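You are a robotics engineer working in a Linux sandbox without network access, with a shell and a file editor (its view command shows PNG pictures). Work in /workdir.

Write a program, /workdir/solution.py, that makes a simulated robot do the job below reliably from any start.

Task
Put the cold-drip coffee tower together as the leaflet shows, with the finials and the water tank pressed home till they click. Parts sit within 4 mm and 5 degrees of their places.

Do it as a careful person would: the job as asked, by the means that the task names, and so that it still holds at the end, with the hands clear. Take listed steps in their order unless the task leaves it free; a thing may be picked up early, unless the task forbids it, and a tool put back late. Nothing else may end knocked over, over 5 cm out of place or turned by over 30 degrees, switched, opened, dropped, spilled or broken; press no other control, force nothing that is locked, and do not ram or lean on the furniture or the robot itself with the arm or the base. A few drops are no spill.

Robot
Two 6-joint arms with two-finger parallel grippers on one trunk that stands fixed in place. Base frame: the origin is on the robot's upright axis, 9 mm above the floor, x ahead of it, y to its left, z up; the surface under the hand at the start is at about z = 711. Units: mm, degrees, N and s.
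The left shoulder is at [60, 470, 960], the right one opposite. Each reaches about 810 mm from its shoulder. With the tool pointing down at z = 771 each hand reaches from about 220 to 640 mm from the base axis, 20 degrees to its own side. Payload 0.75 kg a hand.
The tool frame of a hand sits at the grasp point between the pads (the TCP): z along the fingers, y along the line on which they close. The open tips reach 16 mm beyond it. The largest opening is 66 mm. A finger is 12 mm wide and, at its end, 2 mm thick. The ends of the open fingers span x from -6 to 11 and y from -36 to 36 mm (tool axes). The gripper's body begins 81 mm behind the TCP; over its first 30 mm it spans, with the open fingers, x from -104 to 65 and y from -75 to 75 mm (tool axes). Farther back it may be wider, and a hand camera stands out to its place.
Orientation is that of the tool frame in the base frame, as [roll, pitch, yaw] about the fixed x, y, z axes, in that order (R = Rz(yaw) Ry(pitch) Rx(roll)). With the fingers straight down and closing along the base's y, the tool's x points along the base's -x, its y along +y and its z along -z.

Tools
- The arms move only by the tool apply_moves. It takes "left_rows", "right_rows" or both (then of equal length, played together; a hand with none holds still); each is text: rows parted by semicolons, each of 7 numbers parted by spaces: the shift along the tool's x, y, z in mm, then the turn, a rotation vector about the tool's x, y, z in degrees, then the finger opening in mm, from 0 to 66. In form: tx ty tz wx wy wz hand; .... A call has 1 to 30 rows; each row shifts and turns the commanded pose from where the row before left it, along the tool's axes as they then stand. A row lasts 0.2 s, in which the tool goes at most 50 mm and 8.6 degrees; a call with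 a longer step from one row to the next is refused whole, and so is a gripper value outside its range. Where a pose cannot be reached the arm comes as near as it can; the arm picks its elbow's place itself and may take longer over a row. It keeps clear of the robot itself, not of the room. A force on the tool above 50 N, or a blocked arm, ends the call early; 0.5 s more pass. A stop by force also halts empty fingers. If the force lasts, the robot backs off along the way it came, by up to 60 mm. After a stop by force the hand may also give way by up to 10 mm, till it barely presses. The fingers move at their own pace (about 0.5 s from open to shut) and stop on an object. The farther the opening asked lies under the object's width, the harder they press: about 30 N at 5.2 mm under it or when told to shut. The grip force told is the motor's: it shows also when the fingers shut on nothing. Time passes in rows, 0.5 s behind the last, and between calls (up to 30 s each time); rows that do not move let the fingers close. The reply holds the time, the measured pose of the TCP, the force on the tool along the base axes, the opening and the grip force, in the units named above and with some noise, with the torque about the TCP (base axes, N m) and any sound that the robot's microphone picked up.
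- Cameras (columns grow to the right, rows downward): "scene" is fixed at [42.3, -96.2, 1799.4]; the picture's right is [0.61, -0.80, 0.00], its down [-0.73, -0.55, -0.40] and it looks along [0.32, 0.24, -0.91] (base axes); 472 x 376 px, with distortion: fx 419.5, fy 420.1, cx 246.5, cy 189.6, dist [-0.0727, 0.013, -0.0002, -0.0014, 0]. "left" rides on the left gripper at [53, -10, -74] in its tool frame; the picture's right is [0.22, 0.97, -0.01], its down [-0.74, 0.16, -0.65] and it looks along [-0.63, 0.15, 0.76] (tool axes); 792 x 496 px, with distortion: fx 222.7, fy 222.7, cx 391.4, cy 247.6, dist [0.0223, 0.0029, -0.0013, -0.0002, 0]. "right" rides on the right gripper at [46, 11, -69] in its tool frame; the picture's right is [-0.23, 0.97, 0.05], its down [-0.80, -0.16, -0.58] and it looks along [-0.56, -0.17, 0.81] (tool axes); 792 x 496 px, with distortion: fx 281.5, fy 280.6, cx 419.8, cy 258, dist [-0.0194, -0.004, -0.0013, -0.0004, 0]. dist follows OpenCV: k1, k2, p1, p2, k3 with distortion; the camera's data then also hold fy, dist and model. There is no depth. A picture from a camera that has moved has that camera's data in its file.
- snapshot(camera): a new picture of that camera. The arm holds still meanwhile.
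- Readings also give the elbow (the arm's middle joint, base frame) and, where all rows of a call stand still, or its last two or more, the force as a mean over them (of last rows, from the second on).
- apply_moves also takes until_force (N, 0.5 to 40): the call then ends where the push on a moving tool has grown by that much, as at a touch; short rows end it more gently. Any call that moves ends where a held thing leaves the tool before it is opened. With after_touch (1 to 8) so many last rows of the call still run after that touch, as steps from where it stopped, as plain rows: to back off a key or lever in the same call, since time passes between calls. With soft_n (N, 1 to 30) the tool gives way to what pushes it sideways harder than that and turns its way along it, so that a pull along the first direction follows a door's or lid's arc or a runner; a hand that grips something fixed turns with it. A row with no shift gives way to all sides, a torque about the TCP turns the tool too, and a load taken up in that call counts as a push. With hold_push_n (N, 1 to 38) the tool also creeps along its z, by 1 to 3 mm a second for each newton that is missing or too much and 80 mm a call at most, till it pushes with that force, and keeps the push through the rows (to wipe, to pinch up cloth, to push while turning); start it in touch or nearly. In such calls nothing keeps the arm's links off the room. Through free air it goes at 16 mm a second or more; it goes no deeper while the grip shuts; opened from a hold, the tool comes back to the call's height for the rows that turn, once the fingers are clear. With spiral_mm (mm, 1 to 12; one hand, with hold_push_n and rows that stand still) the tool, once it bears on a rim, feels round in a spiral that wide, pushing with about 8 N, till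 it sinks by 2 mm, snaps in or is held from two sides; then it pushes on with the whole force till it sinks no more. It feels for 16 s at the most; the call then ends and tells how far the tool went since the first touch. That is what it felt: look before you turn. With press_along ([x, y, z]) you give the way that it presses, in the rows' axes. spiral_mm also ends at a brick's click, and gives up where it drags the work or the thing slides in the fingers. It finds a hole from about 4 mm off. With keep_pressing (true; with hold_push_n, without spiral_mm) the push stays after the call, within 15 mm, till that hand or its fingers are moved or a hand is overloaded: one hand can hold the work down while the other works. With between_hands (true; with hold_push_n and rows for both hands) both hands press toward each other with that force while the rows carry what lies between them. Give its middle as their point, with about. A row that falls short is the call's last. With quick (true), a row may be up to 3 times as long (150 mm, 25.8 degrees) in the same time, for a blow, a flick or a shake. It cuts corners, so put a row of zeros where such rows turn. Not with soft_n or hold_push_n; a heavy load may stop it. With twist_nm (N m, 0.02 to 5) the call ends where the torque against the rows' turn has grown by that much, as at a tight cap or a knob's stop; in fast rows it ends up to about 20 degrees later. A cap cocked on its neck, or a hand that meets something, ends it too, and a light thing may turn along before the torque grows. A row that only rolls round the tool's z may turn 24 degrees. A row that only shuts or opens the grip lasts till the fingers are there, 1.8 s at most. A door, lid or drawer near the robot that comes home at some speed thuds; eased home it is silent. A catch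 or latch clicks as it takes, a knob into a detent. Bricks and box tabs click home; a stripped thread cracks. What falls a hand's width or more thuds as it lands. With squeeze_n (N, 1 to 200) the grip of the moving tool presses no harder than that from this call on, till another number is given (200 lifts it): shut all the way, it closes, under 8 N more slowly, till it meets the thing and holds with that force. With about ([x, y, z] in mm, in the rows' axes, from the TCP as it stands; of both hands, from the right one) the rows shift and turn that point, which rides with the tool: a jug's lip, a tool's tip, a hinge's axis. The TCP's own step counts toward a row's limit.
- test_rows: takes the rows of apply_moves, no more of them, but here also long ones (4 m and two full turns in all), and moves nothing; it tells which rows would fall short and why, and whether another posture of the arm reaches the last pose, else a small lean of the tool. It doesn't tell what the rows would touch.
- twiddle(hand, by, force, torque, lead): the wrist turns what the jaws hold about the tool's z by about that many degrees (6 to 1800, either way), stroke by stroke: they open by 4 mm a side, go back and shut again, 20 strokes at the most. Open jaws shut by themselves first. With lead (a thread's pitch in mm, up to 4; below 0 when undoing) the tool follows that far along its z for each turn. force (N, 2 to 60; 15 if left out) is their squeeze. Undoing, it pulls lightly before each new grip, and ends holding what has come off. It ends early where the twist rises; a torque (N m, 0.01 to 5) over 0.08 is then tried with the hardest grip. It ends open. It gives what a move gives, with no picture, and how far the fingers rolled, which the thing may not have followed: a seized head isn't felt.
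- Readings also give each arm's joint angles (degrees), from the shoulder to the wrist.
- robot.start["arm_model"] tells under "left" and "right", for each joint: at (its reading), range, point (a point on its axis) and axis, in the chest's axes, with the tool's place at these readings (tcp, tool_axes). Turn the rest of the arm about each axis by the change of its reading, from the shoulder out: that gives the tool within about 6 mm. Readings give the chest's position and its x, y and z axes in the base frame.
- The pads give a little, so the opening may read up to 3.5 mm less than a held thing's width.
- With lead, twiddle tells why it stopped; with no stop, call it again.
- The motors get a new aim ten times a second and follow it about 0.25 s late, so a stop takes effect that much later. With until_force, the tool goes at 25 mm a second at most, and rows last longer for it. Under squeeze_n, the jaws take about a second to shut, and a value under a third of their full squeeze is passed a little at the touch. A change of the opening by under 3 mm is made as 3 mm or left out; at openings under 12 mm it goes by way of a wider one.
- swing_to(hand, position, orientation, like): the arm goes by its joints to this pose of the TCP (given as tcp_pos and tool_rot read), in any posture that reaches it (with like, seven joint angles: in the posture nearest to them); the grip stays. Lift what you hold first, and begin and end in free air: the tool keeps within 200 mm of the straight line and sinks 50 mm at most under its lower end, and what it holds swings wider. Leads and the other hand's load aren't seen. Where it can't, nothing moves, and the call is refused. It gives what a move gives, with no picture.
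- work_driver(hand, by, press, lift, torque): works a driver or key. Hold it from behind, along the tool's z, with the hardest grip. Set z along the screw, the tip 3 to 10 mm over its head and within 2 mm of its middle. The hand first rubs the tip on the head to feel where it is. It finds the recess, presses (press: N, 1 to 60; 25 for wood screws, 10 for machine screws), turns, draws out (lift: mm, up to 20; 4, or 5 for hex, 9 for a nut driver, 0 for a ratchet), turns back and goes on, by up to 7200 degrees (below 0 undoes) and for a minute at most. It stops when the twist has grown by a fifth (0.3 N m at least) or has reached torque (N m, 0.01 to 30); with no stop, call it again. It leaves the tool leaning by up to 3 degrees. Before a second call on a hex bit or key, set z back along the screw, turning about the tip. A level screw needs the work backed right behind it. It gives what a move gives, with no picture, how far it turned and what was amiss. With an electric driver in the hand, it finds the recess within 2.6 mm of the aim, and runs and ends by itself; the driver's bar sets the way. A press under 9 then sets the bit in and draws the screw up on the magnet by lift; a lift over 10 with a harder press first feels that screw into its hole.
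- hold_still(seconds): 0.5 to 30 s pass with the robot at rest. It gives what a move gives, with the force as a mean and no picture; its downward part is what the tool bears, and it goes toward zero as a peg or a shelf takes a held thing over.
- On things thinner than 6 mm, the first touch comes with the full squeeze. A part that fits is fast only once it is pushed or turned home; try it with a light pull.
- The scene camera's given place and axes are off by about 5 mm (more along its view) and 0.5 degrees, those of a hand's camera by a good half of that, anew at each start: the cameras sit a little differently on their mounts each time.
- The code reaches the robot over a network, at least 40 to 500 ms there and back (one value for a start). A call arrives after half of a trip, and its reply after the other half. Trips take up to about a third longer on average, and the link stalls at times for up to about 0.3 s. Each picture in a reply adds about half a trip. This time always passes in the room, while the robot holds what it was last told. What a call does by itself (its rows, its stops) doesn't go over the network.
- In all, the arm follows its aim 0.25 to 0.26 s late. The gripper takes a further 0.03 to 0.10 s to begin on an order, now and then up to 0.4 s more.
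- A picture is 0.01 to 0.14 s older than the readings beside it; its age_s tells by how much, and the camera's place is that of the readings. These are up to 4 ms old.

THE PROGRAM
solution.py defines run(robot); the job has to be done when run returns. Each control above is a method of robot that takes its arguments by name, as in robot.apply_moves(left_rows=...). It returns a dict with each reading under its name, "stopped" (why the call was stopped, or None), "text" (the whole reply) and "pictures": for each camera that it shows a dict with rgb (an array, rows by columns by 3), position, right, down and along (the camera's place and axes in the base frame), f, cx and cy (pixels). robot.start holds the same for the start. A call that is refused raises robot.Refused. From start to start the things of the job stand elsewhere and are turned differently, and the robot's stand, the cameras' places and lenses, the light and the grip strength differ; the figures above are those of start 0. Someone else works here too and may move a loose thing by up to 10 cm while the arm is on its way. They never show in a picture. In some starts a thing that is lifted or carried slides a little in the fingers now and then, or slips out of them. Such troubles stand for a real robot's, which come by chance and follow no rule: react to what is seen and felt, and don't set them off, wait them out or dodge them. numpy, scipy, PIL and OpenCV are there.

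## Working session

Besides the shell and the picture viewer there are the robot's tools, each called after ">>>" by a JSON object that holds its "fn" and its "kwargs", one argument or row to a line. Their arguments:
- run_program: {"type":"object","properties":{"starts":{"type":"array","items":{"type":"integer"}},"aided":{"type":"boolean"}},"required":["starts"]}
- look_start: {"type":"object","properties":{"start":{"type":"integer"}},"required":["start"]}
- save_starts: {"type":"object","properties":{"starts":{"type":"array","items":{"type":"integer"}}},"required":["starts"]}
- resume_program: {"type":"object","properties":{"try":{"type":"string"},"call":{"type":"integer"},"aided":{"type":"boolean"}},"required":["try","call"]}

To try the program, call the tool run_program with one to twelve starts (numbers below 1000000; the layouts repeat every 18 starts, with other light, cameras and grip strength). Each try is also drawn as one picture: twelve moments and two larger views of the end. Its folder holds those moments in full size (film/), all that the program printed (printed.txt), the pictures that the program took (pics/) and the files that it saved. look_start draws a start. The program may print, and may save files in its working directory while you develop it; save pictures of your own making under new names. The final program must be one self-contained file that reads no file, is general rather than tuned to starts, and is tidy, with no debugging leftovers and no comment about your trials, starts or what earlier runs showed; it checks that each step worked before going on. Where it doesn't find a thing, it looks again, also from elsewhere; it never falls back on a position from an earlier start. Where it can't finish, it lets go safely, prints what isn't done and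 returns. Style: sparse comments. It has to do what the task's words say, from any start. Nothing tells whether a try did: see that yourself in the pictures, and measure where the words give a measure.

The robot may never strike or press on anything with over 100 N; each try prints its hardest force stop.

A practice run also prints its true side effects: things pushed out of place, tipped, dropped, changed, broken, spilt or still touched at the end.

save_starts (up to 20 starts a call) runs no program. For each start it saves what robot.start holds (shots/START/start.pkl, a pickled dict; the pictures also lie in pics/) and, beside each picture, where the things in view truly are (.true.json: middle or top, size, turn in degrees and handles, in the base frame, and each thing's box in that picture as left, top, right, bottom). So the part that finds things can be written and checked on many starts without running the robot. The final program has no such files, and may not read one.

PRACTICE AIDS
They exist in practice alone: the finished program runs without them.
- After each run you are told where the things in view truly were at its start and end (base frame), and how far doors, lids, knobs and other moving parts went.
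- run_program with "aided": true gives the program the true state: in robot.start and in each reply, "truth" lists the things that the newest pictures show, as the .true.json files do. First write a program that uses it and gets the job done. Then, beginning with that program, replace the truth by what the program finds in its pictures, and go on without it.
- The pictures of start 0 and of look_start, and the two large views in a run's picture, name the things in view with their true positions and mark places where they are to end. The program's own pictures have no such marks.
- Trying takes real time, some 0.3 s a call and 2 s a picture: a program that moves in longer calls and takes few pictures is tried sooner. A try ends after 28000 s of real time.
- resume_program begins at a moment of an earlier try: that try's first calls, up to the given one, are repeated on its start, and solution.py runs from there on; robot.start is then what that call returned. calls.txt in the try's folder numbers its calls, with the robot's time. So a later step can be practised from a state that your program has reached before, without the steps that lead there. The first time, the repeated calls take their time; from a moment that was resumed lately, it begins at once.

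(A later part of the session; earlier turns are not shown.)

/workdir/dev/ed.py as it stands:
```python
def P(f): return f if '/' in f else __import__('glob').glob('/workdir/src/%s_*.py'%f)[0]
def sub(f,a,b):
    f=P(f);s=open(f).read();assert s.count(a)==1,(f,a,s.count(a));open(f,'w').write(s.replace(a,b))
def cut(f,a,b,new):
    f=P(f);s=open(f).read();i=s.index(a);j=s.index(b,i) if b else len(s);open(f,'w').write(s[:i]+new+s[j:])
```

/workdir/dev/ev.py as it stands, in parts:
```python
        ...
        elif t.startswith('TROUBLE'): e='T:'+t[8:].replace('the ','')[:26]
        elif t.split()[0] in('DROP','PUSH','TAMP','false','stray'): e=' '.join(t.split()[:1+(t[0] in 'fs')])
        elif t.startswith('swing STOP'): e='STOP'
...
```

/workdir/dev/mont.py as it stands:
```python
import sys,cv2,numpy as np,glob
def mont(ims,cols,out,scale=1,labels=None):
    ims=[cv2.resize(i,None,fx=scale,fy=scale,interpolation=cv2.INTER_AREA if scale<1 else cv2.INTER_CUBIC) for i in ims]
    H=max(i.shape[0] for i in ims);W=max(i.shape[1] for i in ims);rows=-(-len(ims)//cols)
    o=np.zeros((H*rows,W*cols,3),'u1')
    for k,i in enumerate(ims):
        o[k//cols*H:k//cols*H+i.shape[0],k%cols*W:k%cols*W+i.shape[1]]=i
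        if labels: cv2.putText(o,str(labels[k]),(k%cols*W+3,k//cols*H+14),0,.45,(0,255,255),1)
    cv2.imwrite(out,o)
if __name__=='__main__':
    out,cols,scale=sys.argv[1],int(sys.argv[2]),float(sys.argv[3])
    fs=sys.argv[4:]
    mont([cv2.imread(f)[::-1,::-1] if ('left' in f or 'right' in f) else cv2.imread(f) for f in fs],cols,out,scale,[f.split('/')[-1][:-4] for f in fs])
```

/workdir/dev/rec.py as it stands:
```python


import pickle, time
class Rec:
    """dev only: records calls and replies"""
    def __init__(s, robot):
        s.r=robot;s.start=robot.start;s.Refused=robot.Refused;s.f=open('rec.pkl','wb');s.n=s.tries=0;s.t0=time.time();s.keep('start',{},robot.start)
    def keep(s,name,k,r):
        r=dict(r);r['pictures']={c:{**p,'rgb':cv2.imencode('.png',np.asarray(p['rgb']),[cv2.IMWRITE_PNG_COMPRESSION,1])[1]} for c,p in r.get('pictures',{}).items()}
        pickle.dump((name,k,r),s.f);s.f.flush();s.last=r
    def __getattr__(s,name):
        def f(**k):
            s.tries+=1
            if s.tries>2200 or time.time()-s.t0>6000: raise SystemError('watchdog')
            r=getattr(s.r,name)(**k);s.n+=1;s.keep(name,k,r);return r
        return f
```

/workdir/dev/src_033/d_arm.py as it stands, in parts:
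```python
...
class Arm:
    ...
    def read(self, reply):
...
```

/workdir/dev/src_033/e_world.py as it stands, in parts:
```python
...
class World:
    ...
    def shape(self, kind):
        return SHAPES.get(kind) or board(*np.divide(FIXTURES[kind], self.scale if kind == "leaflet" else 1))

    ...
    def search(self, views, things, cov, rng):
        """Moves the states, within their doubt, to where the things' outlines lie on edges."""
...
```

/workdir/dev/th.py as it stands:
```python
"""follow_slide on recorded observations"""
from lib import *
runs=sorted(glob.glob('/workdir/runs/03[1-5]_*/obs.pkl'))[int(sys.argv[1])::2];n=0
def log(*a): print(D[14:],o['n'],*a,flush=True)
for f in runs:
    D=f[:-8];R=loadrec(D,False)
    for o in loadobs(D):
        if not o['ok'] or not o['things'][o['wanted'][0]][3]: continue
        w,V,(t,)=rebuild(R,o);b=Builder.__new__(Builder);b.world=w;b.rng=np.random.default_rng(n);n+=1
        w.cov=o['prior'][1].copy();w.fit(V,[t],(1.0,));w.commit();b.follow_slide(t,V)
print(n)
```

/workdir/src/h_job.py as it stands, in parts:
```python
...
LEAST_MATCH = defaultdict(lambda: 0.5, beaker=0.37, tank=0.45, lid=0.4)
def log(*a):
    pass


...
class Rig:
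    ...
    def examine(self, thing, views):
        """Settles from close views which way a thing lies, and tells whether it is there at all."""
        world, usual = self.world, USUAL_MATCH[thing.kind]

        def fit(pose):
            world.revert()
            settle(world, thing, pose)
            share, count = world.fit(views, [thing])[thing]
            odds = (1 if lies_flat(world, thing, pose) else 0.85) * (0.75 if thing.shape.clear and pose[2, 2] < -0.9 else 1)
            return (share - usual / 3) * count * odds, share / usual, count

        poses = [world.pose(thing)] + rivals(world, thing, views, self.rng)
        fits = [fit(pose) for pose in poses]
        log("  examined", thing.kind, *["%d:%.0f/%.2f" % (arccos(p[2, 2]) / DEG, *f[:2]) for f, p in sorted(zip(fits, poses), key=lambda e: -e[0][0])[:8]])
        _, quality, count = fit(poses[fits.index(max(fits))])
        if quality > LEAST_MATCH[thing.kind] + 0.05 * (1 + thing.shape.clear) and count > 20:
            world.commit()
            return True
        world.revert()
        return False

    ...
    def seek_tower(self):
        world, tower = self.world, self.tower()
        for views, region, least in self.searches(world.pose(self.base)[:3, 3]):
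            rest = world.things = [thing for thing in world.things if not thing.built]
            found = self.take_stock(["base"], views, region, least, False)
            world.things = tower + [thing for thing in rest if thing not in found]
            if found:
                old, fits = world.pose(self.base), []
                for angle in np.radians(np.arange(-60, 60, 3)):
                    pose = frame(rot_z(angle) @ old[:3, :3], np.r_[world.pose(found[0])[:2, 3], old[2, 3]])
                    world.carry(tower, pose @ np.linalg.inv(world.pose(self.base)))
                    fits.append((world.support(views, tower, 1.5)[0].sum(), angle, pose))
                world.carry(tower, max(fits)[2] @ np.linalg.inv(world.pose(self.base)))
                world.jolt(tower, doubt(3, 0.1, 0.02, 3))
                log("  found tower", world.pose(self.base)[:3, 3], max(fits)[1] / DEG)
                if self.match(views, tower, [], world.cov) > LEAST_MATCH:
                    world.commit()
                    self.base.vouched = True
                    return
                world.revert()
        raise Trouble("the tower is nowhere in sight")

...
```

```bash
cd /workdir && python3 - <<'E'
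exec(open('/workdir/dev/ed.py').read())
sub('h','LEAST_MATCH[thing.kind] + 0.05 * (1 + thing.shape.clear)','min(0.55, LEAST_MATCH[thing.kind] + 0.1)')
sub('h','world.cov) > LEAST_MATCH:','world.cov) > LEAST_MATCH["base"]:')
E
grep -n "LEAST_MATCH\|USUAL_MATCH" src/*.py | cut -c1-170
sed -i "s/in('DROP','PUSH'/in('SLID','DROP','PUSH'/" dev/ev.py
sed -i 's/^for f in runs:/import lib;lib.log=log\nfor f in runs:/' dev/th.py
export OMP_NUM_THREADS=1 OPENBLAS_NUM_THREADS=1; cd dev; (timeout 560 python3 th.py 0 > ../v/th0.txt 2>&1 &  timeout 560 python3 th.py 1 > ../v/th1.txt 2>&1; wait); cat ../v/th0.txt ../v/th1.txt | head -60
```

```text
src/h_job.py:15:USUAL_MATCH = defaultdict(lambda: 0.6, coaster=0.5, beaker=0.38, cup=0.4, finial=0.42, valve=0.45, tank=0.27)
src/h_job.py:16:LEAST_MATCH = defaultdict(lambda: 0.5, beaker=0.37, tank=0.45, lid=0.4)
src/h_job.py:123:            return shares / [USUAL_MATCH[thing.kind] for thing in group] @ counts / max(counts.sum(), 20)
src/h_job.py:141:        if standing < LEAST_MATCH["base"]:
src/h_job.py:146:        log("  obs %s %.2f tower %.2f" % (thing.kind, quality, standing), "BAD" * bool(quality < LEAST_MATCH[thing.kind]))
src/h_job.py:147:        if quality < LEAST_MATCH[thing.kind]:
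src/h_job.py:192:        world, usual = self.world, USUAL_MATCH[thing.kind]
src/h_job.py:205:        if quality > min(0.55, LEAST_MATCH[thing.kind] + 0.1) and count > 20:
src/h_job.py:250:                if self.match(views, tower, [], world.cov) > LEAST_MATCH["base"]:
src/h_job.py:387:        if before < 0.9 * USUAL_MATCH[thing.kind] and count > 100:
1272
033_start103 182   SLID long post [  0.23  -0.13 -14.95] 0.49 0.70
033_start103 185   SLID long post [ -0.05   0.26 -15.2 ] 0.44 0.63
033_start103 197   SLID long post [  0.11  -0.3  -15.51] 0.42 0.65
033_start103 206   SLID long post [  0.11  -0.25 -15.39] 0.44 0.67
033_start103 215   SLID long post [  0.12  -0.14 -15.2 ] 0.43 0.65
033_start103 224   SLID long post [  0.14  -0.2  -15.35] 0.44 0.67
033_start103 232   SLID long post [  0.31  -0.33 -15.6 ] 0.44 0.65
033_start103 239   SLID long post [  0.24  -0.07 -15.44] 0.41 0.64
033_start103 248   SLID long post [  0.11   0.03 -15.44] 0.42 0.63
033_start93 825   SLID tank [0.61 1.84 3.59] 0.19 0.28
1320
```

```bash
cd /workdir && python3 dev/build.py && python3 dev/build.py dev/rec.py dev/e2.py && diff -r dev/src_033 src | grep -c '^[<>]'; df -h /workdir | tail -1
```

```text
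unused local edges eye
unused local sketch places
unused local sketch eye
unused local depth lean
unused local support row
unused local support row
unused row 875
unused row 876
2373 lines; long: []
68
/dev/vda        252G   29G   53G  35% /
```

>>> {"fn": "run_program", "kwargs": {
  "starts": [112,115,117,118,119,121,122,123,124,125,126,127]
}}

```text
start 112: the program ran to its end; ended at 1608 s after 898 calls; force stops 0; side effects: none; picture: runs/037_start112/film.png
truly, at the start (base frame, mm): tower base middle [401.0, 112.0, 741.0], turned 79.0 degrees; cork coaster middle [210.0, -237.0, 734.0], turned -117.0 degrees; coffee beaker middle [229.0, 483.0, 765.0], turned -19.0 degrees; long tower post middle [505.0, 374.0, 814.0], turned -95.0 degrees; short tower post middle [406.0, 277.0, 794.0], turned -95.0 degrees; long tower post middle [500.0, 321.0, 814.0], turned -95.0 degrees; short tower post middle [411.0, 345.0, 794.0], turned -112.0 degrees; long tower post middle [495.0, 268.0, 814.0], turned -95.0 degrees; short tower post middle [419.0, 395.0, 794.0], turned -101.0 degrees; filter shelf middle [257.0, -53.0, 733.0], turned -18.0 degrees; valve shelf middle [399.0, -98.0, 733.0], turned 37.0 degrees; grounds cup middle [331.0, 364.0, 762.0], turned 139.0 degrees; steel sieve middle [261.0, 175.0, 750.0], turned -15.0 degrees; drip spreader middle [381.0, -267.0, 737.0], turned -115.0 degrees; drip valve middle [456.0, 588.0, 753.0], turned 56.0 degrees; tank lid middle [638.0, -222.0, 742.0], turned -147.0 degrees
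truly, at the end (base frame, mm): tower base middle [401.0, 111.0, 741.0], turned 79.0 degrees; cork coaster middle [402.0, 112.0, 757.0], turned 116.0 degrees; coffee beaker middle [401.0, 113.0, 799.0], turned -164.0 degrees; long tower post middle [339.0, 123.0, 812.0], turned -135.0 degrees; short tower post middle [406.0, 277.0, 794.0], turned -95.0 degrees; long tower post middle [442.0, 159.0, 812.0], turned 164.0 degrees; short tower post middle [411.0, 345.0, 794.0], turned -112.0 degrees; long tower post middle [422.0, 52.0, 812.0], turned 179.0 degrees; short tower post middle [419.0, 395.0, 794.0], turned -101.0 degrees; filter shelf middle [205.0, -81.0, 733.0], turned -27.0 degrees; valve shelf middle [399.0, -98.0, 733.0], turned 37.0 degrees; grounds cup middle [331.0, 364.0, 762.0], turned 139.0 degrees; steel sieve middle [261.0, 175.0, 750.0], turned -15.0 degrees; drip spreader middle [381.0, -267.0, 737.0], turned -115.0 degrees; drip valve middle [456.0, 588.0, 753.0], turned 56.0 degrees; tank lid middle [638.0, -222.0, 742.0], turned -147.0 degrees
5 the filter shelf does not go into its place
['a filter shelf is not in place', 'a cup is not in place'] cpu 474 mem 277

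start 115: the simulator could not run this start; take another

start 117: the program ran to its end; ended at 1721 s after 990 calls; force stops 0; side effects: none; picture: runs/037_start117/film.png
truly, at the start (base frame, mm): tower base middle [403.0, 14.0, 723.0], turned -87.0 degrees; cork coaster middle [321.0, -321.0, 717.0], turned -84.0 degrees; coffee beaker middle [553.0, 361.0, 746.0], turned -157.0 degrees; long tower post middle [490.0, 291.0, 791.0], turned -85.0 degrees; short tower post middle [417.0, 176.0, 773.0], turned -78.0 degrees; long tower post middle [494.0, 242.0, 791.0], turned -85.0 degrees; short tower post middle [402.0, 246.0, 773.0], turned -76.0 degrees; long tower post middle [498.0, 193.0, 791.0], turned -85.0 degrees; short tower post middle [400.0, 283.0, 773.0], turned -85.0 degrees; filter shelf middle [425.0, -176.0, 716.0], turned -105.0 degrees; valve shelf middle [279.0, -191.0, 716.0], turned -86.0 degrees; grounds cup middle [284.0, 265.0, 743.0], turned -98.0 degrees; steel sieve middle [360.0, 485.0, 732.0], turned -178.0 degrees; drip spreader middle [336.0, -402.0, 720.0], turned -4.0 degrees; drip valve middle [316.0, 181.0, 734.0], turned -174.0 degrees; tank lid middle [477.0, -373.0, 725.0], turned -135.0 degrees
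truly, at the end (base frame, mm): tower base middle [403.0, 15.0, 723.0], turned -86.0 degrees; cork coaster middle [402.0, 14.0, 738.0], turned 85.0 degrees; coffee beaker middle [403.0, 12.0, 778.0], turned -139.0 degrees; long tower post middle [370.0, 63.0, 789.0], turned -37.0 degrees; short tower post middle [461.0, 18.0, 893.0], turned -122.0 degrees; long tower post middle [377.0, -38.0, 789.0], turned 175.0 degrees; short tower post middle [377.0, -38.0, 893.0], turned 151.0 degrees; long tower post middle [461.0, 18.0, 789.0], turned -142.0 degrees; short tower post middle [370.0, 63.0, 893.0], turned -37.0 degrees; filter shelf middle [418.0, 16.0, 836.0], turned -87.0 degrees; valve shelf middle [397.0, 1.0, 929.0], turned 153.0 degrees; grounds cup middle [403.0, 15.0, 855.0], turned -21.0 degrees; drip spreader middle [404.0, 15.0, 889.0], turned 135.0 degrees; drip valve middle [403.0, 15.0, 932.0], turned -126.0 degrees; tank lid middle [403.0, 15.0, 1029.0], turned -26.0 degrees; brass finial middle [370.0, 63.0, 942.0], turned 172.0 degrees
[] cpu 144 mem 295

start 118: the program ran to its end; ended at 1378 s after 873 calls; force stops 0; side effects: none; picture: runs/037_start118/film.png
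truly, at the start (base frame, mm): tower base middle [322.0, 42.0, 737.0], turned -108.0 degrees; cork coaster middle [214.0, -389.0, 731.0], turned -49.0 degrees; coffee beaker middle [300.0, 367.0, 760.0], turned 161.0 degrees; long tower post middle [482.0, 275.0, 807.0], turned -92.0 degrees; short tower post middle [396.0, 192.0, 788.0], turned -88.0 degrees; long tower post middle [481.0, 225.0, 807.0], turned -92.0 degrees; short tower post middle [399.0, 243.0, 788.0], turned -96.0 degrees; long tower post middle [479.0, 174.0, 807.0], turned -92.0 degrees; short tower post middle [392.0, 277.0, 788.0], turned -92.0 degrees; filter shelf middle [403.0, -155.0, 730.0], turned -104.0 degrees; valve shelf middle [242.0, -152.0, 730.0], turned -64.0 degrees; grounds cup middle [626.0, 268.0, 757.0], turned 106.0 degrees; steel sieve middle [537.0, -58.0, 746.0], turned 126.0 degrees; drip spreader middle [476.0, -420.0, 733.0], turned 19.0 degrees; drip valve middle [294.0, 237.0, 748.0], turned 131.0 degrees; tank lid middle [362.0, -438.0, 738.0], turned 124.0 degrees
truly, at the end (base frame, mm): tower base middle [321.0, 40.0, 737.0], turned -108.0 degrees; short tower post middle [378.0, 21.0, 911.0], turned -151.0 degrees; short tower post middle [309.0, 98.0, 911.0], turned 157.0 degrees; filter shelf middle [310.0, 29.0, 852.0], turned 132.0 degrees; valve shelf middle [310.0, 29.0, 947.0], turned 132.0 degrees; grounds cup middle [321.0, 40.0, 872.0], turned 74.0 degrees; drip spreader middle [320.0, 40.0, 906.0], turned 122.0 degrees; drip valve middle [322.0, 38.0, 950.0], turned -142.0 degrees; tank lid middle [322.0, 38.0, 1050.0], turned 77.0 degrees; brass finial middle [276.0, -1.0, 961.0], turned 39.0 degrees; brass finial middle [309.0, 98.0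, 961.0], turned -60.0 degrees; brass finial middle [378.0, 21.0, 961.0], turned -147.0 degrees; water tank middle [322.0, 38.0, 1002.0], turned 57.0 degrees
[] cpu 127 mem 275

start 119: the program ran to its end; ended at 1438 s after 1007 calls; force stops 0; side effects: none; picture: runs/037_start119/film.png
truly, at the start (base frame, mm): tower base middle [350.0, 73.0, 735.0], turned 169.0 degrees; cork coaster middle [306.0, -261.0, 729.0], turned 98.0 degrees; coffee beaker middle [476.0, 599.0, 758.0], turned 92.0 degrees; long tower post middle [492.0, 355.0, 804.0], turned -88.0 degrees; short tower post middle [409.0, 269.0, 786.0], turned -93.0 degrees; long tower post middle [493.0, 305.0, 804.0], turned -88.0 degrees; short tower post middle [390.0, 314.0, 786.0], turned -102.0 degrees; long tower post middle [495.0, 256.0, 804.0], turned -88.0 degrees; short tower post middle [385.0, 366.0, 786.0], turned -97.0 degrees; filter shelf middle [418.0, -168.0, 728.0], turned -71.0 degrees; valve shelf middle [264.0, -99.0, 728.0], turned -98.0 degrees; grounds cup middle [257.0, 466.0, 755.0], turned 42.0 degrees; steel sieve middle [306.0, 227.0, 744.0], turned 29.0 degrees; drip spreader middle [377.0, -370.0, 732.0], turned -37.0 degrees; drip valve middle [659.0, 354.0, 746.0], turned 6.0 degrees; tank lid middle [597.0, -202.0, 737.0], turned 60.0 degrees
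truly, at the end (base frame, mm): tower base middle [350.0, 73.0, 735.0], turned 169.0 degrees; long tower post middle [407.0, 92.0, 803.0], turned 155.0 degrees; short tower post middle [407.0, 92.0, 907.0], turned 178.0 degrees; filter shelf middle [348.0, 59.0, 850.0], turned 169.0 degrees; valve shelf middle [348.0, 58.0, 944.0], turned 168.0 degrees; grounds cup middle [351.0, 73.0, 869.0], turned -105.0 degrees; drip spreader middle [351.0, 73.0, 903.0], turned -93.0 degrees; drip valve middle [351.0, 72.0, 947.0], turned -18.0 degrees; tank lid middle [351.0, 73.0, 1045.0], turned 138.0 degrees; brass finial middle [407.0, 92.0, 957.0], turned -96.0 degrees; brass finial middle [339.0, 15.0, 957.0], turned 93.0 degrees; brass finial middle [306.0, 113.0, 957.0], turned 115.0 degrees; water tank middle [351.0, 72.0, 998.0], turned 94.0 degrees
[] cpu 145 mem 286

start 121: the program ran to its end; ended at 1242 s after 959 calls; force stops 0; side effects: none; picture: runs/037_start121/film.png
truly, at the start (base frame, mm): tower base middle [366.0, -53.0, 739.0], turned -85.0 degrees; cork coaster middle [245.0, -441.0, 733.0], turned -88.0 degrees; coffee beaker middle [553.0, 247.0, 765.0], turned 129.0 degrees; long tower post middle [486.0, 223.0, 816.0], turned -91.0 degrees; short tower post middle [385.0, 121.0, 796.0], turned -78.0 degrees; long tower post middle [486.0, 168.0, 816.0], turned -91.0 degrees; short tower post middle [396.0, 183.0, 796.0], turned -101.0 degrees; long tower post middle [485.0, 112.0, 816.0], turned -91.0 degrees; short tower post middle [396.0, 224.0, 796.0], turned -91.0 degrees; filter shelf middle [241.0, -226.0, 731.0], turned 123.0 degrees; valve shelf middle [413.0, -216.0, 731.0], turned 46.0 degrees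; grounds cup middle [228.0, 231.0, 761.0], turned -85.0 degrees; steel sieve middle [308.0, 369.0, 749.0], turned -22.0 degrees; drip spreader middle [436.0, -379.0, 735.0], turned -172.0 degrees; drip valve middle [205.0, 321.0, 752.0], turned -28.0 degrees; tank lid middle [535.0, -474.0, 741.0], turned 24.0 degrees
truly, at the end (base frame, mm): tower base middle [366.0, -53.0, 739.0], turned -86.0 degrees; cork coaster middle [367.0, -54.0, 756.0], turned -144.0 degrees; coffee beaker middle [366.0, -53.0, 801.0], turned 164.0 degrees; long tower post middle [329.0, 2.0, 814.0], turned -116.0 degrees; short tower post middle [338.0, -113.0, 931.0], turned -147.0 degrees; long tower post middle [433.0, -48.0, 814.0], turned -158.0 degrees; short tower post middle [433.0, -48.0, 931.0], turned 159.0 degrees; long tower post middle [338.0, -113.0, 814.0], turned -176.0 degrees; short tower post middle [329.0, 1.0, 931.0], turned -56.0 degrees; filter shelf middle [359.0, -68.0, 867.0], turned 155.0 degrees; valve shelf middle [357.0, -39.0, 972.0], turned 35.0 degrees; drip spreader middle [367.0, -54.0, 927.0], turned -84.0 degrees; drip valve middle [366.0, -53.0, 975.0], turned 126.0 degrees; tank lid middle [366.0, -54.0, 1086.0], turned 133.0 degrees; brass finial middle [338.0, -113.0, 987.0], turned 164.0 degrees; brass finial middle [433.0, -48.0, 987.0], turned -61.0 degrees
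[] cpu 143 mem 276

start 122: the program ran to its end; ended at 1581 s after 1032 calls; force stops 0; side effects: none; picture: runs/037_start122/film.png
truly, at the start (base frame, mm): tower base middle [338.0, -3.0, 727.0], turned -94.0 degrees; cork coaster middle [255.0, -364.0, 720.0], turned -103.0 degrees; coffee beaker middle [209.0, 366.0, 751.0], turned -159.0 degrees; long tower post middle [442.0, 290.0, 801.0], turned -83.0 degrees; short tower post middle [361.0, 186.0, 781.0], turned -80.0 degrees; long tower post middle [449.0, 237.0, 801.0], turned -83.0 degrees; short tower post middle [368.0, 236.0, 781.0], turned -87.0 degrees; long tower post middle [456.0, 183.0, 801.0], turned -83.0 degrees; short tower post middle [353.0, 279.0, 781.0], turned -83.0 degrees; filter shelf middle [430.0, -167.0, 719.0], turned -93.0 degrees; valve shelf middle [248.0, -169.0, 719.0], turned -83.0 degrees; grounds cup middle [232.0, 278.0, 748.0], turned 166.0 degrees; steel sieve middle [529.0, 355.0, 736.0], turned 125.0 degrees; drip spreader middle [588.0, -181.0, 723.0], turned 172.0 degrees; drip valve middle [255.0, 164.0, 739.0], turned -55.0 degrees; tank lid middle [585.0, -331.0, 728.0], turned 156.0 degrees
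truly, at the end (base frame, mm): tower base middle [338.0, -2.0, 727.0], turned -94.0 degrees; cork coaster middle [339.0, -2.0, 743.0], turned -167.0 degrees; coffee beaker middle [337.0, -2.0, 786.0], turned -146.0 degrees; long tower post middle [310.0, 55.0, 799.0], turned 153.0 degrees; short tower post middle [402.0, -7.0, 913.0], turned -165.0 degrees; long tower post middle [302.0, -56.0, 799.0], turned 155.0 degrees; short tower post middle [302.0, -55.0, 913.0], turned 133.0 degrees; long tower post middle [402.0, -7.0, 799.0], turned -177.0 degrees; short tower post middle [310.0, 56.0, 913.0], turned 169.0 degrees; filter shelf middle [354.0, -3.0, 851.0], turned -93.0 degrees; valve shelf middle [329.0, -15.0, 952.0], turned 146.0 degrees; grounds cup middle [338.0, -3.0, 871.0], turned -92.0 degrees; drip valve middle [338.0, -2.0, 955.0], turned 59.0 degrees; tank lid middle [339.0, -2.0, 1062.0], turned -117.0 degrees; brass finial middle [302.0, -55.0, 967.0], turned -52.0 degrees; brass finial middle [402.0, -7.0, 967.0], turned 26.0 degrees
[] cpu 171 mem 338

start 123: the program ran to its end; ended at 1133 s after 901 calls; force stops 0; side effects: none; picture: runs/037_start123/film.png
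truly, at the start (base frame, mm): tower base middle [378.0, -124.0, 723.0], turned -162.0 degrees; cork coaster middle [240.0, -401.0, 717.0], turned 40.0 degrees; coffee beaker middle [281.0, 287.0, 746.0], turned -21.0 degrees; long tower post middle [519.0, 160.0, 793.0], turned -95.0 degrees; short tower post middle [427.0, 55.0, 774.0], turned -93.0 degrees; long tower post middle [515.0, 110.0, 793.0], turned -95.0 degrees; short tower post middle [428.0, 103.0, 774.0], turned -92.0 degrees; long tower post middle [510.0, 60.0, 793.0], turned -95.0 degrees; short tower post middle [429.0, 168.0, 774.0], turned -95.0 degrees; filter shelf middle [387.0, -319.0, 716.0], turned -106.0 degrees; valve shelf middle [263.0, -264.0, 716.0], turned -90.0 degrees; grounds cup middle [377.0, 212.0, 743.0], turned 68.0 degrees; steel sieve middle [640.0, 164.0, 732.0], turned -132.0 degrees; drip spreader middle [483.0, -520.0, 719.0], turned -48.0 degrees; drip valve middle [284.0, 81.0, 734.0], turned 41.0 degrees; tank lid middle [609.0, -454.0, 725.0], turned -176.0 degrees
truly, at the end (base frame, mm): tower base middle [377.0, -124.0, 723.0], turned -161.0 degrees; cork coaster middle [377.0, -123.0, 738.0], turned -4.0 degrees; coffee beaker middle [378.0, -125.0, 779.0], turned 58.0 degrees; long tower post middle [319.0, -112.0, 791.0], turned -76.0 degrees; short tower post middle [396.0, -180.0, 896.0], turned -43.0 degrees; short tower post middle [416.0, -79.0, 896.0], turned -163.0 degrees; long tower post middle [396.0, -180.0, 791.0], turned -32.0 degrees; short tower post middle [319.0, -112.0, 896.0], turned 164.0 degrees; filter shelf middle [382.0, -138.0, 838.0], turned -161.0 degrees; valve shelf middle [363.0, -120.0, 932.0], turned 79.0 degrees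; grounds cup middle [376.0, -123.0, 857.0], turned 118.0 degrees; drip spreader middle [376.0, -123.0, 892.0], turned 16.0 degrees; drip valve middle [377.0, -123.0, 935.0], turned -30.0 degrees; tank lid middle [377.0, -123.0, 1035.0], turned -158.0 degrees; brass finial middle [396.0, -180.0, 946.0], turned -153.0 degrees; brass finial middle [416.0, -79.0, 946.0], turned 179.0 degrees
[] cpu 135 mem 279

start 124: the program ran to its end; ended at 1212 s after 944 calls; force stops 0; side effects: none; picture: runs/037_start124/film.png
truly, at the start (base frame, mm): tower base middle [362.0, 40.0, 731.0], turned 124.0 degrees; cork coaster middle [265.0, -298.0, 724.0], turned -158.0 degrees; coffee beaker middle [288.0, 322.0, 757.0], turned 25.0 degrees; long tower post middle [561.0, 288.0, 809.0], turned -98.0 degrees; short tower post middle [462.0, 205.0, 788.0], turned -113.0 degrees; long tower post middle [553.0, 232.0, 809.0], turned -98.0 degrees; short tower post middle [464.0, 245.0, 788.0], turned -98.0 degrees; long tower post middle [545.0, 176.0, 809.0], turned -98.0 degrees; short tower post middle [461.0, 291.0, 788.0], turned -109.0 degrees; filter shelf middle [415.0, -178.0, 723.0], turned -92.0 degrees; valve shelf middle [268.0, -146.0, 723.0], turned -98.0 degrees; grounds cup middle [403.0, 429.0, 753.0], turned 44.0 degrees; steel sieve middle [365.0, 218.0, 741.0], turned -62.0 degrees; drip spreader middle [594.0, -233.0, 727.0], turned 52.0 degrees; drip valve middle [537.0, 341.0, 744.0], turned 74.0 degrees; tank lid middle [422.0, -283.0, 733.0], turned -35.0 degrees
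truly, at the end (base frame, mm): tower base middle [362.0, 40.0, 731.0], turned 124.0 degrees; long tower post middle [307.0, 3.0, 807.0], turned -170.0 degrees; short tower post middle [306.0, 3.0, 925.0], turned 161.0 degrees; long tower post middle [422.0, 11.0, 807.0], turned -140.0 degrees; short tower post middle [358.0, 107.0, 925.0], turned 163.0 degrees; filter shelf middle [378.0, 33.0, 860.0], turned -116.0 degrees; valve shelf middle [348.0, 30.0, 966.0], turned 124.0 degrees; grounds cup middle [363.0, 40.0, 882.0], turned -119.0 degrees; drip spreader middle [363.0, 40.0, 920.0], turned 137.0 degrees; drip valve middle [362.0, 40.0, 970.0], turned -58.0 degrees; tank lid middle [362.0, 40.0, 1081.0], turned 89.0 degrees; brass finial middle [358.0, 107.0, 982.0], turned 173.0 degrees; brass finial middle [422.0, 11.0, 982.0], turned -142.0 degrees; brass finial middle [306.0, 3.0, 982.0], turned -168.0 degrees; water tank middle [362.0, 40.0, 1027.0], turned 169.0 degrees
[] cpu 145 mem 278

start 125: the program ran to its end; ended at 1171 s after 931 calls; force stops 1, the hardest at 50 N; side effects: none; picture: runs/037_start125/film.png
truly, at the start (base frame, mm): tower base middle [309.0, -83.0, 723.0], turned 126.0 degrees; cork coaster middle [330.0, -503.0, 717.0], turned 82.0 degrees; coffee beaker middle [254.0, 343.0, 745.0], turned -154.0 degrees; long tower post middle [483.0, 196.0, 791.0], turned -92.0 degrees; short tower post middle [390.0, 100.0, 773.0], turned -92.0 degrees; long tower post middle [481.0, 147.0, 791.0], turned -92.0 degrees; short tower post middle [391.0, 149.0, 773.0], turned -92.0 degrees; long tower post middle [480.0, 97.0, 791.0], turned -92.0 degrees; short tower post middle [393.0, 199.0,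 773.0], turned -92.0 degrees; filter shelf middle [419.0, -275.0, 716.0], turned -71.0 degrees; valve shelf middle [263.0, -274.0, 716.0], turned 80.0 degrees; grounds cup middle [297.0, 218.0, 742.0], turned 113.0 degrees; steel sieve middle [326.0, 116.0, 732.0], turned -80.0 degrees; drip spreader middle [541.0, -434.0, 719.0], turned 127.0 degrees; drip valve middle [572.0, 339.0, 734.0], turned -77.0 degrees; tank lid middle [474.0, -101.0, 724.0], turned 16.0 degrees
truly, at the end (base frame, mm): tower base middle [309.0, -83.0, 723.0], turned 126.0 degrees; short tower post middle [363.0, -107.0, 894.0], turned -175.0 degrees; long tower post middle [261.0, -118.0, 789.0], turned 155.0 degrees; short tower post middle [261.0, -118.0, 894.0], turned 170.0 degrees; short tower post middle [303.0, -24.0, 894.0], turned -55.0 degrees; filter shelf middle [323.0, -89.0, 837.0], turned -113.0 degrees; valve shelf middle [298.0, -92.0, 930.0], turned 126.0 degrees; grounds cup middle [310.0, -84.0, 856.0], turned 147.0 degrees; drip spreader middle [310.0, -84.0, 889.0], turned -137.0 degrees; drip valve middle [309.0, -83.0, 933.0], turned -85.0 degrees; tank lid middle [310.0, -83.0, 1031.0], turned -8.0 degrees; brass finial middle [303.0, -24.0, 943.0], turned 164.0 degrees; brass finial middle [363.0, -107.0, 943.0], turned -21.0 degrees; brass finial middle [261.0, -118.0, 943.0], turned -151.0 degrees; water tank middle [309.0, -83.0, 983.0], turned 82.0 degrees
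[] cpu 156 mem 342

start 126: the program ran to its end; ended at 1392 s after 964 calls; force stops 0; side effects: none; picture: runs/037_start126/film.png
truly, at the start (base frame, mm): tower base middle [432.0, 189.0, 724.0], turned -33.0 degrees; cork coaster middle [533.0, -153.0, 717.0], turned 105.0 degrees; coffee beaker middle [334.0, 563.0, 750.0], turned -90.0 degrees; long tower post middle [543.0, 441.0, 802.0], turned -97.0 degrees; short tower post middle [433.0, 365.0, 781.0], turned -102.0 degrees; long tower post middle [536.0, 385.0, 802.0], turned -97.0 degrees; short tower post middle [440.0, 417.0, 781.0], turned -80.0 degrees; long tower post middle [529.0, 330.0, 802.0], turned -97.0 degrees; short tower post middle [472.0, 438.0, 781.0], turned -99.0 degrees; filter shelf middle [428.0, -44.0, 716.0], turned 164.0 degrees; valve shelf middle [253.0, -10.0, 716.0], turned -93.0 degrees; grounds cup middle [283.0, 443.0, 746.0], turned 50.0 degrees; steel sieve middle [256.0, 300.0, 734.0], turned 68.0 degrees; drip spreader middle [311.0, -159.0, 720.0], turned 86.0 degrees; drip valve middle [484.0, 625.0, 737.0], turned 171.0 degrees; tank lid middle [417.0, -304.0, 726.0], turned -33.0 degrees
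truly, at the end (base frame, mm): tower base middle [432.0, 189.0, 724.0], turned -33.0 degrees; long tower post middle [366.0, 193.0, 800.0], turned -41.0 degrees; short tower post middle [462.0, 130.0, 917.0], turned 178.0 degrees; short tower post middle [469.0, 245.0, 917.0], turned -175.0 degrees; short tower post middle [365.0, 193.0, 917.0], turned -73.0 degrees; filter shelf middle [439.0, 175.0, 853.0], turned -153.0 degrees; valve shelf middle [216.0, -100.0, 716.0], turned -92.0 degrees; grounds cup middle [433.0, 189.0, 874.0], turned 122.0 degrees; drip spreader middle [433.0, 190.0, 912.0], turned 176.0 degrees; drip valve middle [484.0, 625.0, 737.0], turned 171.0 degrees; tank lid middle [417.0, -304.0, 726.0], turned -33.0 degrees; brass finial middle [529.0, -253.0, 721.0], turned -125.0 degrees; brass finial middle [406.0, -173.0, 721.0], turned 15.0 degrees; brass finial middle [561.0, 17.0, 721.0], turned -140.0 degrees; water tank middle [361.0, 496.0, 742.0], turned 130.0 degrees; bird perch middle [332.0, -702.0, 752.0], turned -7.0 degrees
12 the valve shelf does not go into its place
['a valve shelf is not in place', 'a finial is not in place'] cpu 310 mem 280

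start 127: the program ran to its end; ended at 1616 s after 1003 calls; force stops 1, the hardest at 52 N; side effects: none; picture: runs/037_start127/film.png
truly, at the start (base frame, mm): tower base middle [411.0, 17.0, 732.0], turned -88.0 degrees; cork coaster middle [404.0, -382.0, 725.0], turned -139.0 degrees; coffee beaker middle [334.0, 333.0, 755.0], turned -111.0 degrees; long tower post middle [570.0, 254.0, 804.0], turned -101.0 degrees; short tower post middle [456.0, 185.0, 784.0], turned -82.0 degrees; long tower post middle [561.0, 203.0, 804.0], turned -101.0 degrees; short tower post middle [472.0, 220.0, 784.0], turned -101.0 degrees; long tower post middle [551.0, 152.0, 804.0], turned -101.0 degrees; short tower post middle [482.0, 271.0, 784.0], turned -101.0 degrees; filter shelf middle [403.0, -240.0, 724.0], turned -115.0 degrees; valve shelf middle [249.0, -175.0, 724.0], turned -87.0 degrees; grounds cup middle [264.0, 90.0, 752.0], turned 18.0 degrees; steel sieve middle [345.0, 177.0, 741.0], turned 21.0 degrees; drip spreader middle [523.0, -246.0, 728.0], turned 78.0 degrees; drip valve middle [320.0, 410.0, 743.0], turned -168.0 degrees; tank lid middle [282.0, -368.0, 733.0], turned 81.0 degrees
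truly, at the end (base frame, mm): tower base middle [411.0, 17.0, 732.0], turned -88.0 degrees; cork coaster middle [411.0, 18.0, 747.0], turned 164.0 degrees; coffee beaker middle [411.0, 18.0, 789.0], turned 117.0 degrees; long tower post middle [378.0, 70.0, 802.0], turned -112.0 degrees; short tower post middle [473.0, 20.0, 912.0], turned -142.0 degrees; long tower post middle [382.0, -38.0, 802.0], turned -176.0 degrees; short tower post middle [382.0, -38.0, 912.0], turned 174.0 degrees; long tower post middle [473.0, 20.0, 802.0], turned -145.0 degrees; short tower post middle [378.0, 70.0, 912.0], turned 173.0 degrees; filter shelf middle [404.0, 4.0, 852.0], turned 152.0 degrees; valve shelf middle [403.0, 3.0, 950.0], turned 152.0 degrees; grounds cup middle [412.0, 18.0, 872.0], turned 81.0 degrees; drip spreader middle [412.0, 18.0, 907.0], turned 65.0 degrees; drip valve middle [410.0, 16.0, 953.0], turned 57.0 degrees; tank lid middle [410.0, 16.0, 1057.0], turned -4.0 degrees; brass finial middle [382.0, -38.0, 964.0], turned -101.0 degrees
[] cpu 136 mem 314
```

```bash
cd /workdir; python3 dev/ev.py 037; grep -v -E "searched|near$" runs/037_start112/log.txt | awk '/saved 5/{p=1} p' | cut -c1-150 | head -60; echo ======; grep -v -E "searched|near$" runs/037_start126/log.txt | awk '/saved 12/{p=1} p' | cut -c1-150 | head -40
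```

```text
037_112 121 peck coasterx5 | 343 LOST filter shelf* | 379 LOST filter shelf | 407 T:no hand can bring filter s | 407 LOST filter shelf | 438 T:no hand can bring filter s | 438 LOST filter shelf | 467 T:no hand can bring filter s | 467 LOST filter shelf | 509 T:no hand can bring filter s | 509 LOST filter shelf | 542 false filter | 563 T:no hand can bring filter s | 563 LOST filter shelf | 605 T:no hand can bring filter s | 605 LOST filter shelf | 633 STOP | 648 T:no hand can bring filter s | 648 LOST filter shelf | 690 T:no hand can bring filter s | 690 LOST filter shelf | 731 T:no hand can bring filter s | 731 LOST filter shelf | 774 T:no hand can bring filter s ...
037_117 286 LOST filter shelf | 757 TAMPx2 | 896 peck valve 
037_118  
037_119 286 LOST filter shelf* | 483 peck spreader | 662 LOST finial | 797 TAMP 
037_121 426 peck sievex2 | 836 peck valvex2 
037_122 136 LOST beaker* | 711 LOST finial* | 877 LOST valve* 
037_123 416 peck sieve | 635 LOST finial 
037_124 339 LOST cup | 517 peck short 
037_125 81 LOST coaster | 279 peck longx3 
037_126 637 LOST valve shelf | 658 T:no hand can bring valve sh | 658 LOST valve shelf | 677 T:no hand can bring valve sh | 677 LOST valve shelf | 696 T:no hand can bring valve sh | 696 LOST valve shelf | 715 T:no hand can bring valve sh | 715 LOST valve shelf | 734 T:no hand can bring valve sh | 734 LOST valve shelf | 753 T:no hand can bring valve sh | 753 LOST valve shelf | 772 T:no hand can bring valve sh | 772 LOST valve shelf | 791 T:no hand can bring valve sh | 791 LOST valve shelf | 810 T:no hand can bring valve sh | 810 LOST valve shelf | 843 T:no hand can bring valve sh | 843 LOST valve shelf | 862 T:no hand can bring valve sh | 862 LOST valve shelf | 895 T:no hand can bring valve sh ...
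037_127 218 peck long | 701 peck finialx2 | 819 TAMP | 845 FORCE | 849 TAMP 
329/454 saved 5
329/454 FILTER SHELF left lean 0  cost 6.0 skew 0
334/454   obs filter shelf 0.96 tower 1.00 
335/476     glide [-1.2  0.6 -1.7  0.4 -0.1 -0.2] [0.2 0.9 1.2] 
336/476   obs filter shelf 0.90 tower 1.00 
337/478       inch [ 0.7  0.8 -7.2] step 6.0 owed 1.2 [-2.9  5.9  1.2] 
338/479       inch [-0.2 -0.2 -2.9] step 3.6 owed 0.2 [ 1.4 -2.2  1.6] 
339/480       inch [-1.   1.4 -2.2] step 2.2 owed 1.6 [-3.2  7.8  2.2] 
340/482       inch [ 0.4 -0.5 -0.5] step 2.2 owed 1.6 [ 2.7 -6.1 -2.4] 
341/483   grip 25.3 of 24.8 [-0.5  0.3  0.5  0.   0.  -0. ]
342/485     glide [-0.   1.2 -2.6  0.4  0.1 -0. ] [-0.2  2.3 -0.3] stopped in row 6 (left hand): the held thing left the tool; the commanded pose is n
343/487     glide [ 1.3  2.7 -7.7  0.6  0.2  0. ] [ 3.8 -8.2 -2.3] 
343/487   WIDTH 0.0
343/487   LOST filter shelf [277.1 -65.3 760.6] left
345/490     glide [-0.4  0.8 -4.6  0.3  0.1 -0. ] [ 0.4  0.1 -2.4] 
353/490    near lid 0.25/25
367/490   examined filter shelf 0:380/1.14 0:380/1.14 0:-12/0.31 0:-13/0.31 0:-13/0.31 0:-24/0.28 15:-77/0.13 2:-84/0.14
367/490   found filter shelf [249.  -64.9   5.1] [0. 0. 1.]
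374/490   obs beaker 0.66 tower 0.90 
374/490   inspected [-0.4  2.3 -0.4]
374/490 FILTER SHELF left lean 0  cost 5.9 skew 0
379/490   obs filter shelf 0.07 tower 1.00 BAD
379/490   LOST filter shelf [249.1 -64.9 733.2] None
400/490   examined filter shelf 0:359/1.12 0:358/1.12 0:353/1.11 0:-21/0.29 3:-23/0.28 0:-27/0.28 0:-28/0.27 3:-56/0.21
400/490   found filter shelf [195.1 -95.5   5.1] [0. 0. 1.]
407/490   obs beaker 0.68 tower 0.91 
407/490   inspected [-0.4  2.  -0.2]
407/490   TROUBLE no hand can bring the filter shelf to its place
407/490   LOST filter shelf [195.3 -95.6 733.2] None
428/490   examined filter shelf 0:301/1.12 0:299/1.11 0:299/1.11 0:7/0.35 0:-6/0.32 0:-11/0.31 0:-18/0.29 2:-18/0.28
428/490   found filter shelf [194.9 -95.7   3.9] [0. 0. 1.]
438/490   obs beaker 0.64 tower 0.90 
438/490   inspected [-0.5  2.  -0. ]
438/490   TROUBLE no hand can bring the filter shelf to its place
438/490   LOST filter shelf [195.  -95.3 732.1] None
458/490   examined filter shelf 0:367/1.15 0:366/1.15 1:312/1.15 0:-15/0.30 0:-34/0.26 2:-47/0.18 5:-50/0.17 8:-50/0.21
458/490   found filter shelf [195.2 -95.4   5. ] [ 0. -0.  1.]
467/490   obs beaker 0.67 tower 0.90 
467/490   inspected [-0.3  2.1  0.1]
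467/490   TROUBLE no hand can bring the filter shelf to its place
467/490   LOST filter shelf [195.5 -95.3 733.1] None
487/490    near stand 0.25/38
501/490   examined filter shelf 0:294/1.09 0:293/1.09 0:293/1.09 3:-7/0.31 0:-9/0.31 0:-14/0.30 0:-23/0.23 0:-23/0.24
501/490   found filter shelf [195.6 -95.2   5.1] [ 0. -0.  1.]
509/490   obs beaker 0.69 tower 0.90 
509/490   inspected [-0.5  1.9  0.3]
509/490   TROUBLE no hand can bring the filter shelf to its place
509/490   LOST filter shelf [195.5 -95.3 733.2] None
529/490    near stand 0.30/36
542/490   examined filter shelf 15:-36/0.21 29:-63/0.13 17:-66/0.13 25:-69/0.09 25:-86/0.10 24:-89/0.09 0:-93/0.09 0:-93/0.08
542/490   false filter shelf [200.8 184.9  12.6] [-0.3  0.1  1. ]
542/490    near stand 0.30/36
556/490   examined filter shelf 0:290/1.12 0:289/1.11 0:288/1.11 3:12/0.37 0:1/0.34 0:-5/0.32 3:-14/0.29 0:-15/0.30
556/490   found filter shelf [195.2 -95.6   5. ] [0. 0. 1.]
563/490   obs beaker 0.66 tower 0.91 
563/490   inspected [-0.6  1.8  0.3]
563/490   TROUBLE no hand can bring the filter shelf to its place
563/490   LOST filter shelf [195.3 -95.5 733.2] None
597/490   examined filter shelf 0:295/1.10 0:293/1.09 0:292/1.09 0:-6/0.32 0:-12/0.30 2:-23/0.26 2:-23/0.21 0:-27/0.22
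597/490   found filter shelf [195.2 -95.4   5.1] [ 0. -0.  1.]
======
632/864 saved 12
632/864 VALVE SHELF left lean 20 up cost 6.1 skew 0
637/864   obs valve shelf 0.08 tower 1.00 BAD
637/864   LOST valve shelf [233.5  -8.4 717. ] None
658/864   examined valve shelf 0:395/1.29 0:393/1.28 0:393/1.28 0:23/0.38 4:22/0.39 2:-17/0.30 0:-31/0.27 0:-31/0.27
658/864   found valve shelf [195.  -97.    6.1] [-0. -0.  1.]
658/864   TROUBLE no hand can bring the valve shelf to its place
658/864   LOST valve shelf [195.  -97.  717.9] None
677/864   examined valve shelf 0:346/1.28 0:345/1.27 1:341/1.27 0:-17/0.30 1:-20/0.29 0:-37/0.24 3:-40/0.23 0:-49/0.22
677/864   found valve shelf [194.5 -97.    5.3] [-0. -0.  1.]
677/864   TROUBLE no hand can bring the valve shelf to its place
677/864   LOST valve shelf [194.5 -97.  717.2] None
696/864   examined valve shelf 0:339/1.26 0:339/1.26 1:337/1.25 0:-6/0.32 0:-7/0.32 0:-11/0.31 1:-12/0.31 3:-17/0.29
696/864   found valve shelf [194.5 -96.9   5.3] [-0. -0.  1.]
696/864   TROUBLE no hand can bring the valve shelf to its place
696/864   LOST valve shelf [194.5 -96.9 717.2] None
715/864   examined valve shelf 0:343/1.27 0:343/1.27 0:343/1.26 0:-12/0.31 0:-14/0.30 0:-15/0.29 4:-23/0.27 0:-33/0.25
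715/864   found valve shelf [194.2 -96.7   5.1] [-0. -0.  1.]
715/864   TROUBLE no hand can bring the valve shelf to its place
715/864   LOST valve shelf [194.2 -96.7 717. ] None
734/864   examined valve shelf 0:347/1.28 0:346/1.28 0:346/1.28 2:15/0.37 0:-9/0.31 4:-9/0.31 3:-9/0.31 0:-16/0.30
734/864   found valve shelf [194.2 -96.9   5.3] [-0. -0.  1.]
734/864   TROUBLE no hand can bring the valve shelf to its place
734/864   LOST valve shelf [194.2 -96.9 717.2] None
753/864   examined valve shelf 0:347/1.28 0:346/1.28 0:346/1.28 0:-10/0.31 10:-15/0.29 0:-16/0.30 0:-26/0.27 0:-33/0.25
753/864   found valve shelf [194.  -96.4   5.2] [ 0. -0.  1.]
753/864   TROUBLE no hand can bring the valve shelf to its place
753/864   LOST valve shelf [194.  -96.4 717. ] None
772/864   examined valve shelf 0:345/1.28 0:344/1.28 0:344/1.28 5:3/0.34 0:-3/0.33 0:-11/0.31 3:-12/0.30 0:-13/0.30
772/864   found valve shelf [193.9 -96.7   5.3] [ 0. -0.  1.]
772/864   TROUBLE no hand can bring the valve shelf to its place
772/864   LOST valve shelf [193.9 -96.7 717.1] None
791/864   examined valve shelf 0:336/1.27 0:335/1.26 1:334/1.26 0:14/0.37 0:-3/0.33 0:-9/0.31 2:-18/0.29 4:-25/0.26
791/864   found valve shelf [193.8 -96.9   5.3] [ 0. -0.  1.]
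791/864   TROUBLE no hand can bring the valve shelf to its place
791/864   LOST valve shelf [193.8 -96.9 717.1] None
810/864   examined valve shelf 0:350/1.30 0:348/1.30 0:348/1.29 2:-8/0.29 0:-10/0.31 0:-10/0.31 3:-17/0.29 0:-26/0.27
810/864   found valve shelf [194.  -97.1   5.2] [ 0. -0.  1.]
810/864   TROUBLE no hand can bring the valve shelf to its place
810/864   LOST valve shelf [194.  -97.1 716.9] None
```

```bash
cd /workdir && python3 - <<'E'
import glob,re,numpy as np
out=[]
for f in sorted(glob.glob('runs/0[123]*_*/log.txt')):
    r=f[5:-8].replace('_start','_');L=open(f).read().splitlines();seen=0
    for i,l in enumerate(L):
        m=re.search(r'LOST ([a-z ]+) \[(.*?)\] None',l)
        if m and not any(('grip' in x or 'TROUBLE' in x) for x in L[max(0,i-3):i]):
            for x in L[i+1:i+14]:
                k=re.search(r'found (%s|tower) \[(.*?)\]'%m[1],x)
                if k:
                    a,b=np.array(m[2].split(),float),np.array(k[2].split(),float);d=np.hypot(*(a-b)[:2])
                    if 20<d<130: out.append((b[0],'%s %s %d,%d>%d,%d (%d)'%(r,m[1],a[0],a[1],b[0],b[1],d)))
                    break
print(len(out));print(' | '.join(s for _,s in sorted(out)))
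E
a=$(ls runs/037_start112/pics | grep png | sort -n | awk -F_ '$1>418' | head -4 | sed 's#^#runs/037_start112/pics/#'); b=$(ls runs/037_start126/pics | grep png | sort -n | awk -F_ '$1>680' | head -5 | sed 's#^#runs/037_start126/pics/#'); python3 dev/mont.py v/m.png 3 0.7 $a $b
```

```text
38
031_70 spreader 221,315>185,254 (70) | 037_126 valve shelf 233,-8>195,-97 (96) | 037_112 filter shelf 249,-64>195,-95 (62) | 016_0 beaker 159,773>219,659 (128) | 032_73 valve shelf 240,-87>229,-104 (20) | 033_94 finial 291,-5>231,-43 (71) | 032_73 valve shelf 257,-13>240,-24 (20) | 031_78 beaker 246,500>240,527 (27) | 031_78 beaker 333,490>246,500 (87) | 021_18 finial 321,-4>255,-40 (74) | 032_73 valve shelf 251,-105>261,-73 (34) | 028_59 sieve 269,163>286,257 (95) | 021_21 beaker 275,276>326,215 (79) | 032_81 valve 310,181>335,264 (86) | 026_47 finial 354,-82>354,-40 (42) | 027_42 short post 396,239>364,146 (98) | 037_123 finial 407,-421>369,-458 (54) | 033_101 coaster 306,-262>372,-300 (76) | 031_83 coaster 305,-263>374,-307 (82) | 037_124 cup 399,429>384,509 (81) | 032_88 cup 399,429>387,340 (90) | 033_87 spreader 477,-517>396,-513 (81) | 021_18 tank 365,481>397,528 (56) | 031_78 lid 423,-192>398,-184 (26) | 028_54 valve 482,627>422,670 (73) | 037_125 coaster 340,-501>423,-536 (90) | 031_78 lid 453,-183>429,-198 (29) | 031_72 coaster 530,-153>459,-194 (81) | 037_117 filter shelf 406,-173>462,-140 (63) | 026_50 long post 450,113>477,113 (27) | 017_2 tank 448,436>481,384 (61) | 031_76 finial 435,-239>494,-216 (62) | 027_50 long post 505,77>497,113 (36) | 032_90 filter shelf 428,-27>499,-68 (82) | 032_96 finial 533,-468>535,-386 (82) | 032_86 finial 485,-19>539,-10 (54) | 021_22 tank 567,455>576,503 (49) | 028_55 finial 644,-351>647,-296 (55)
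```

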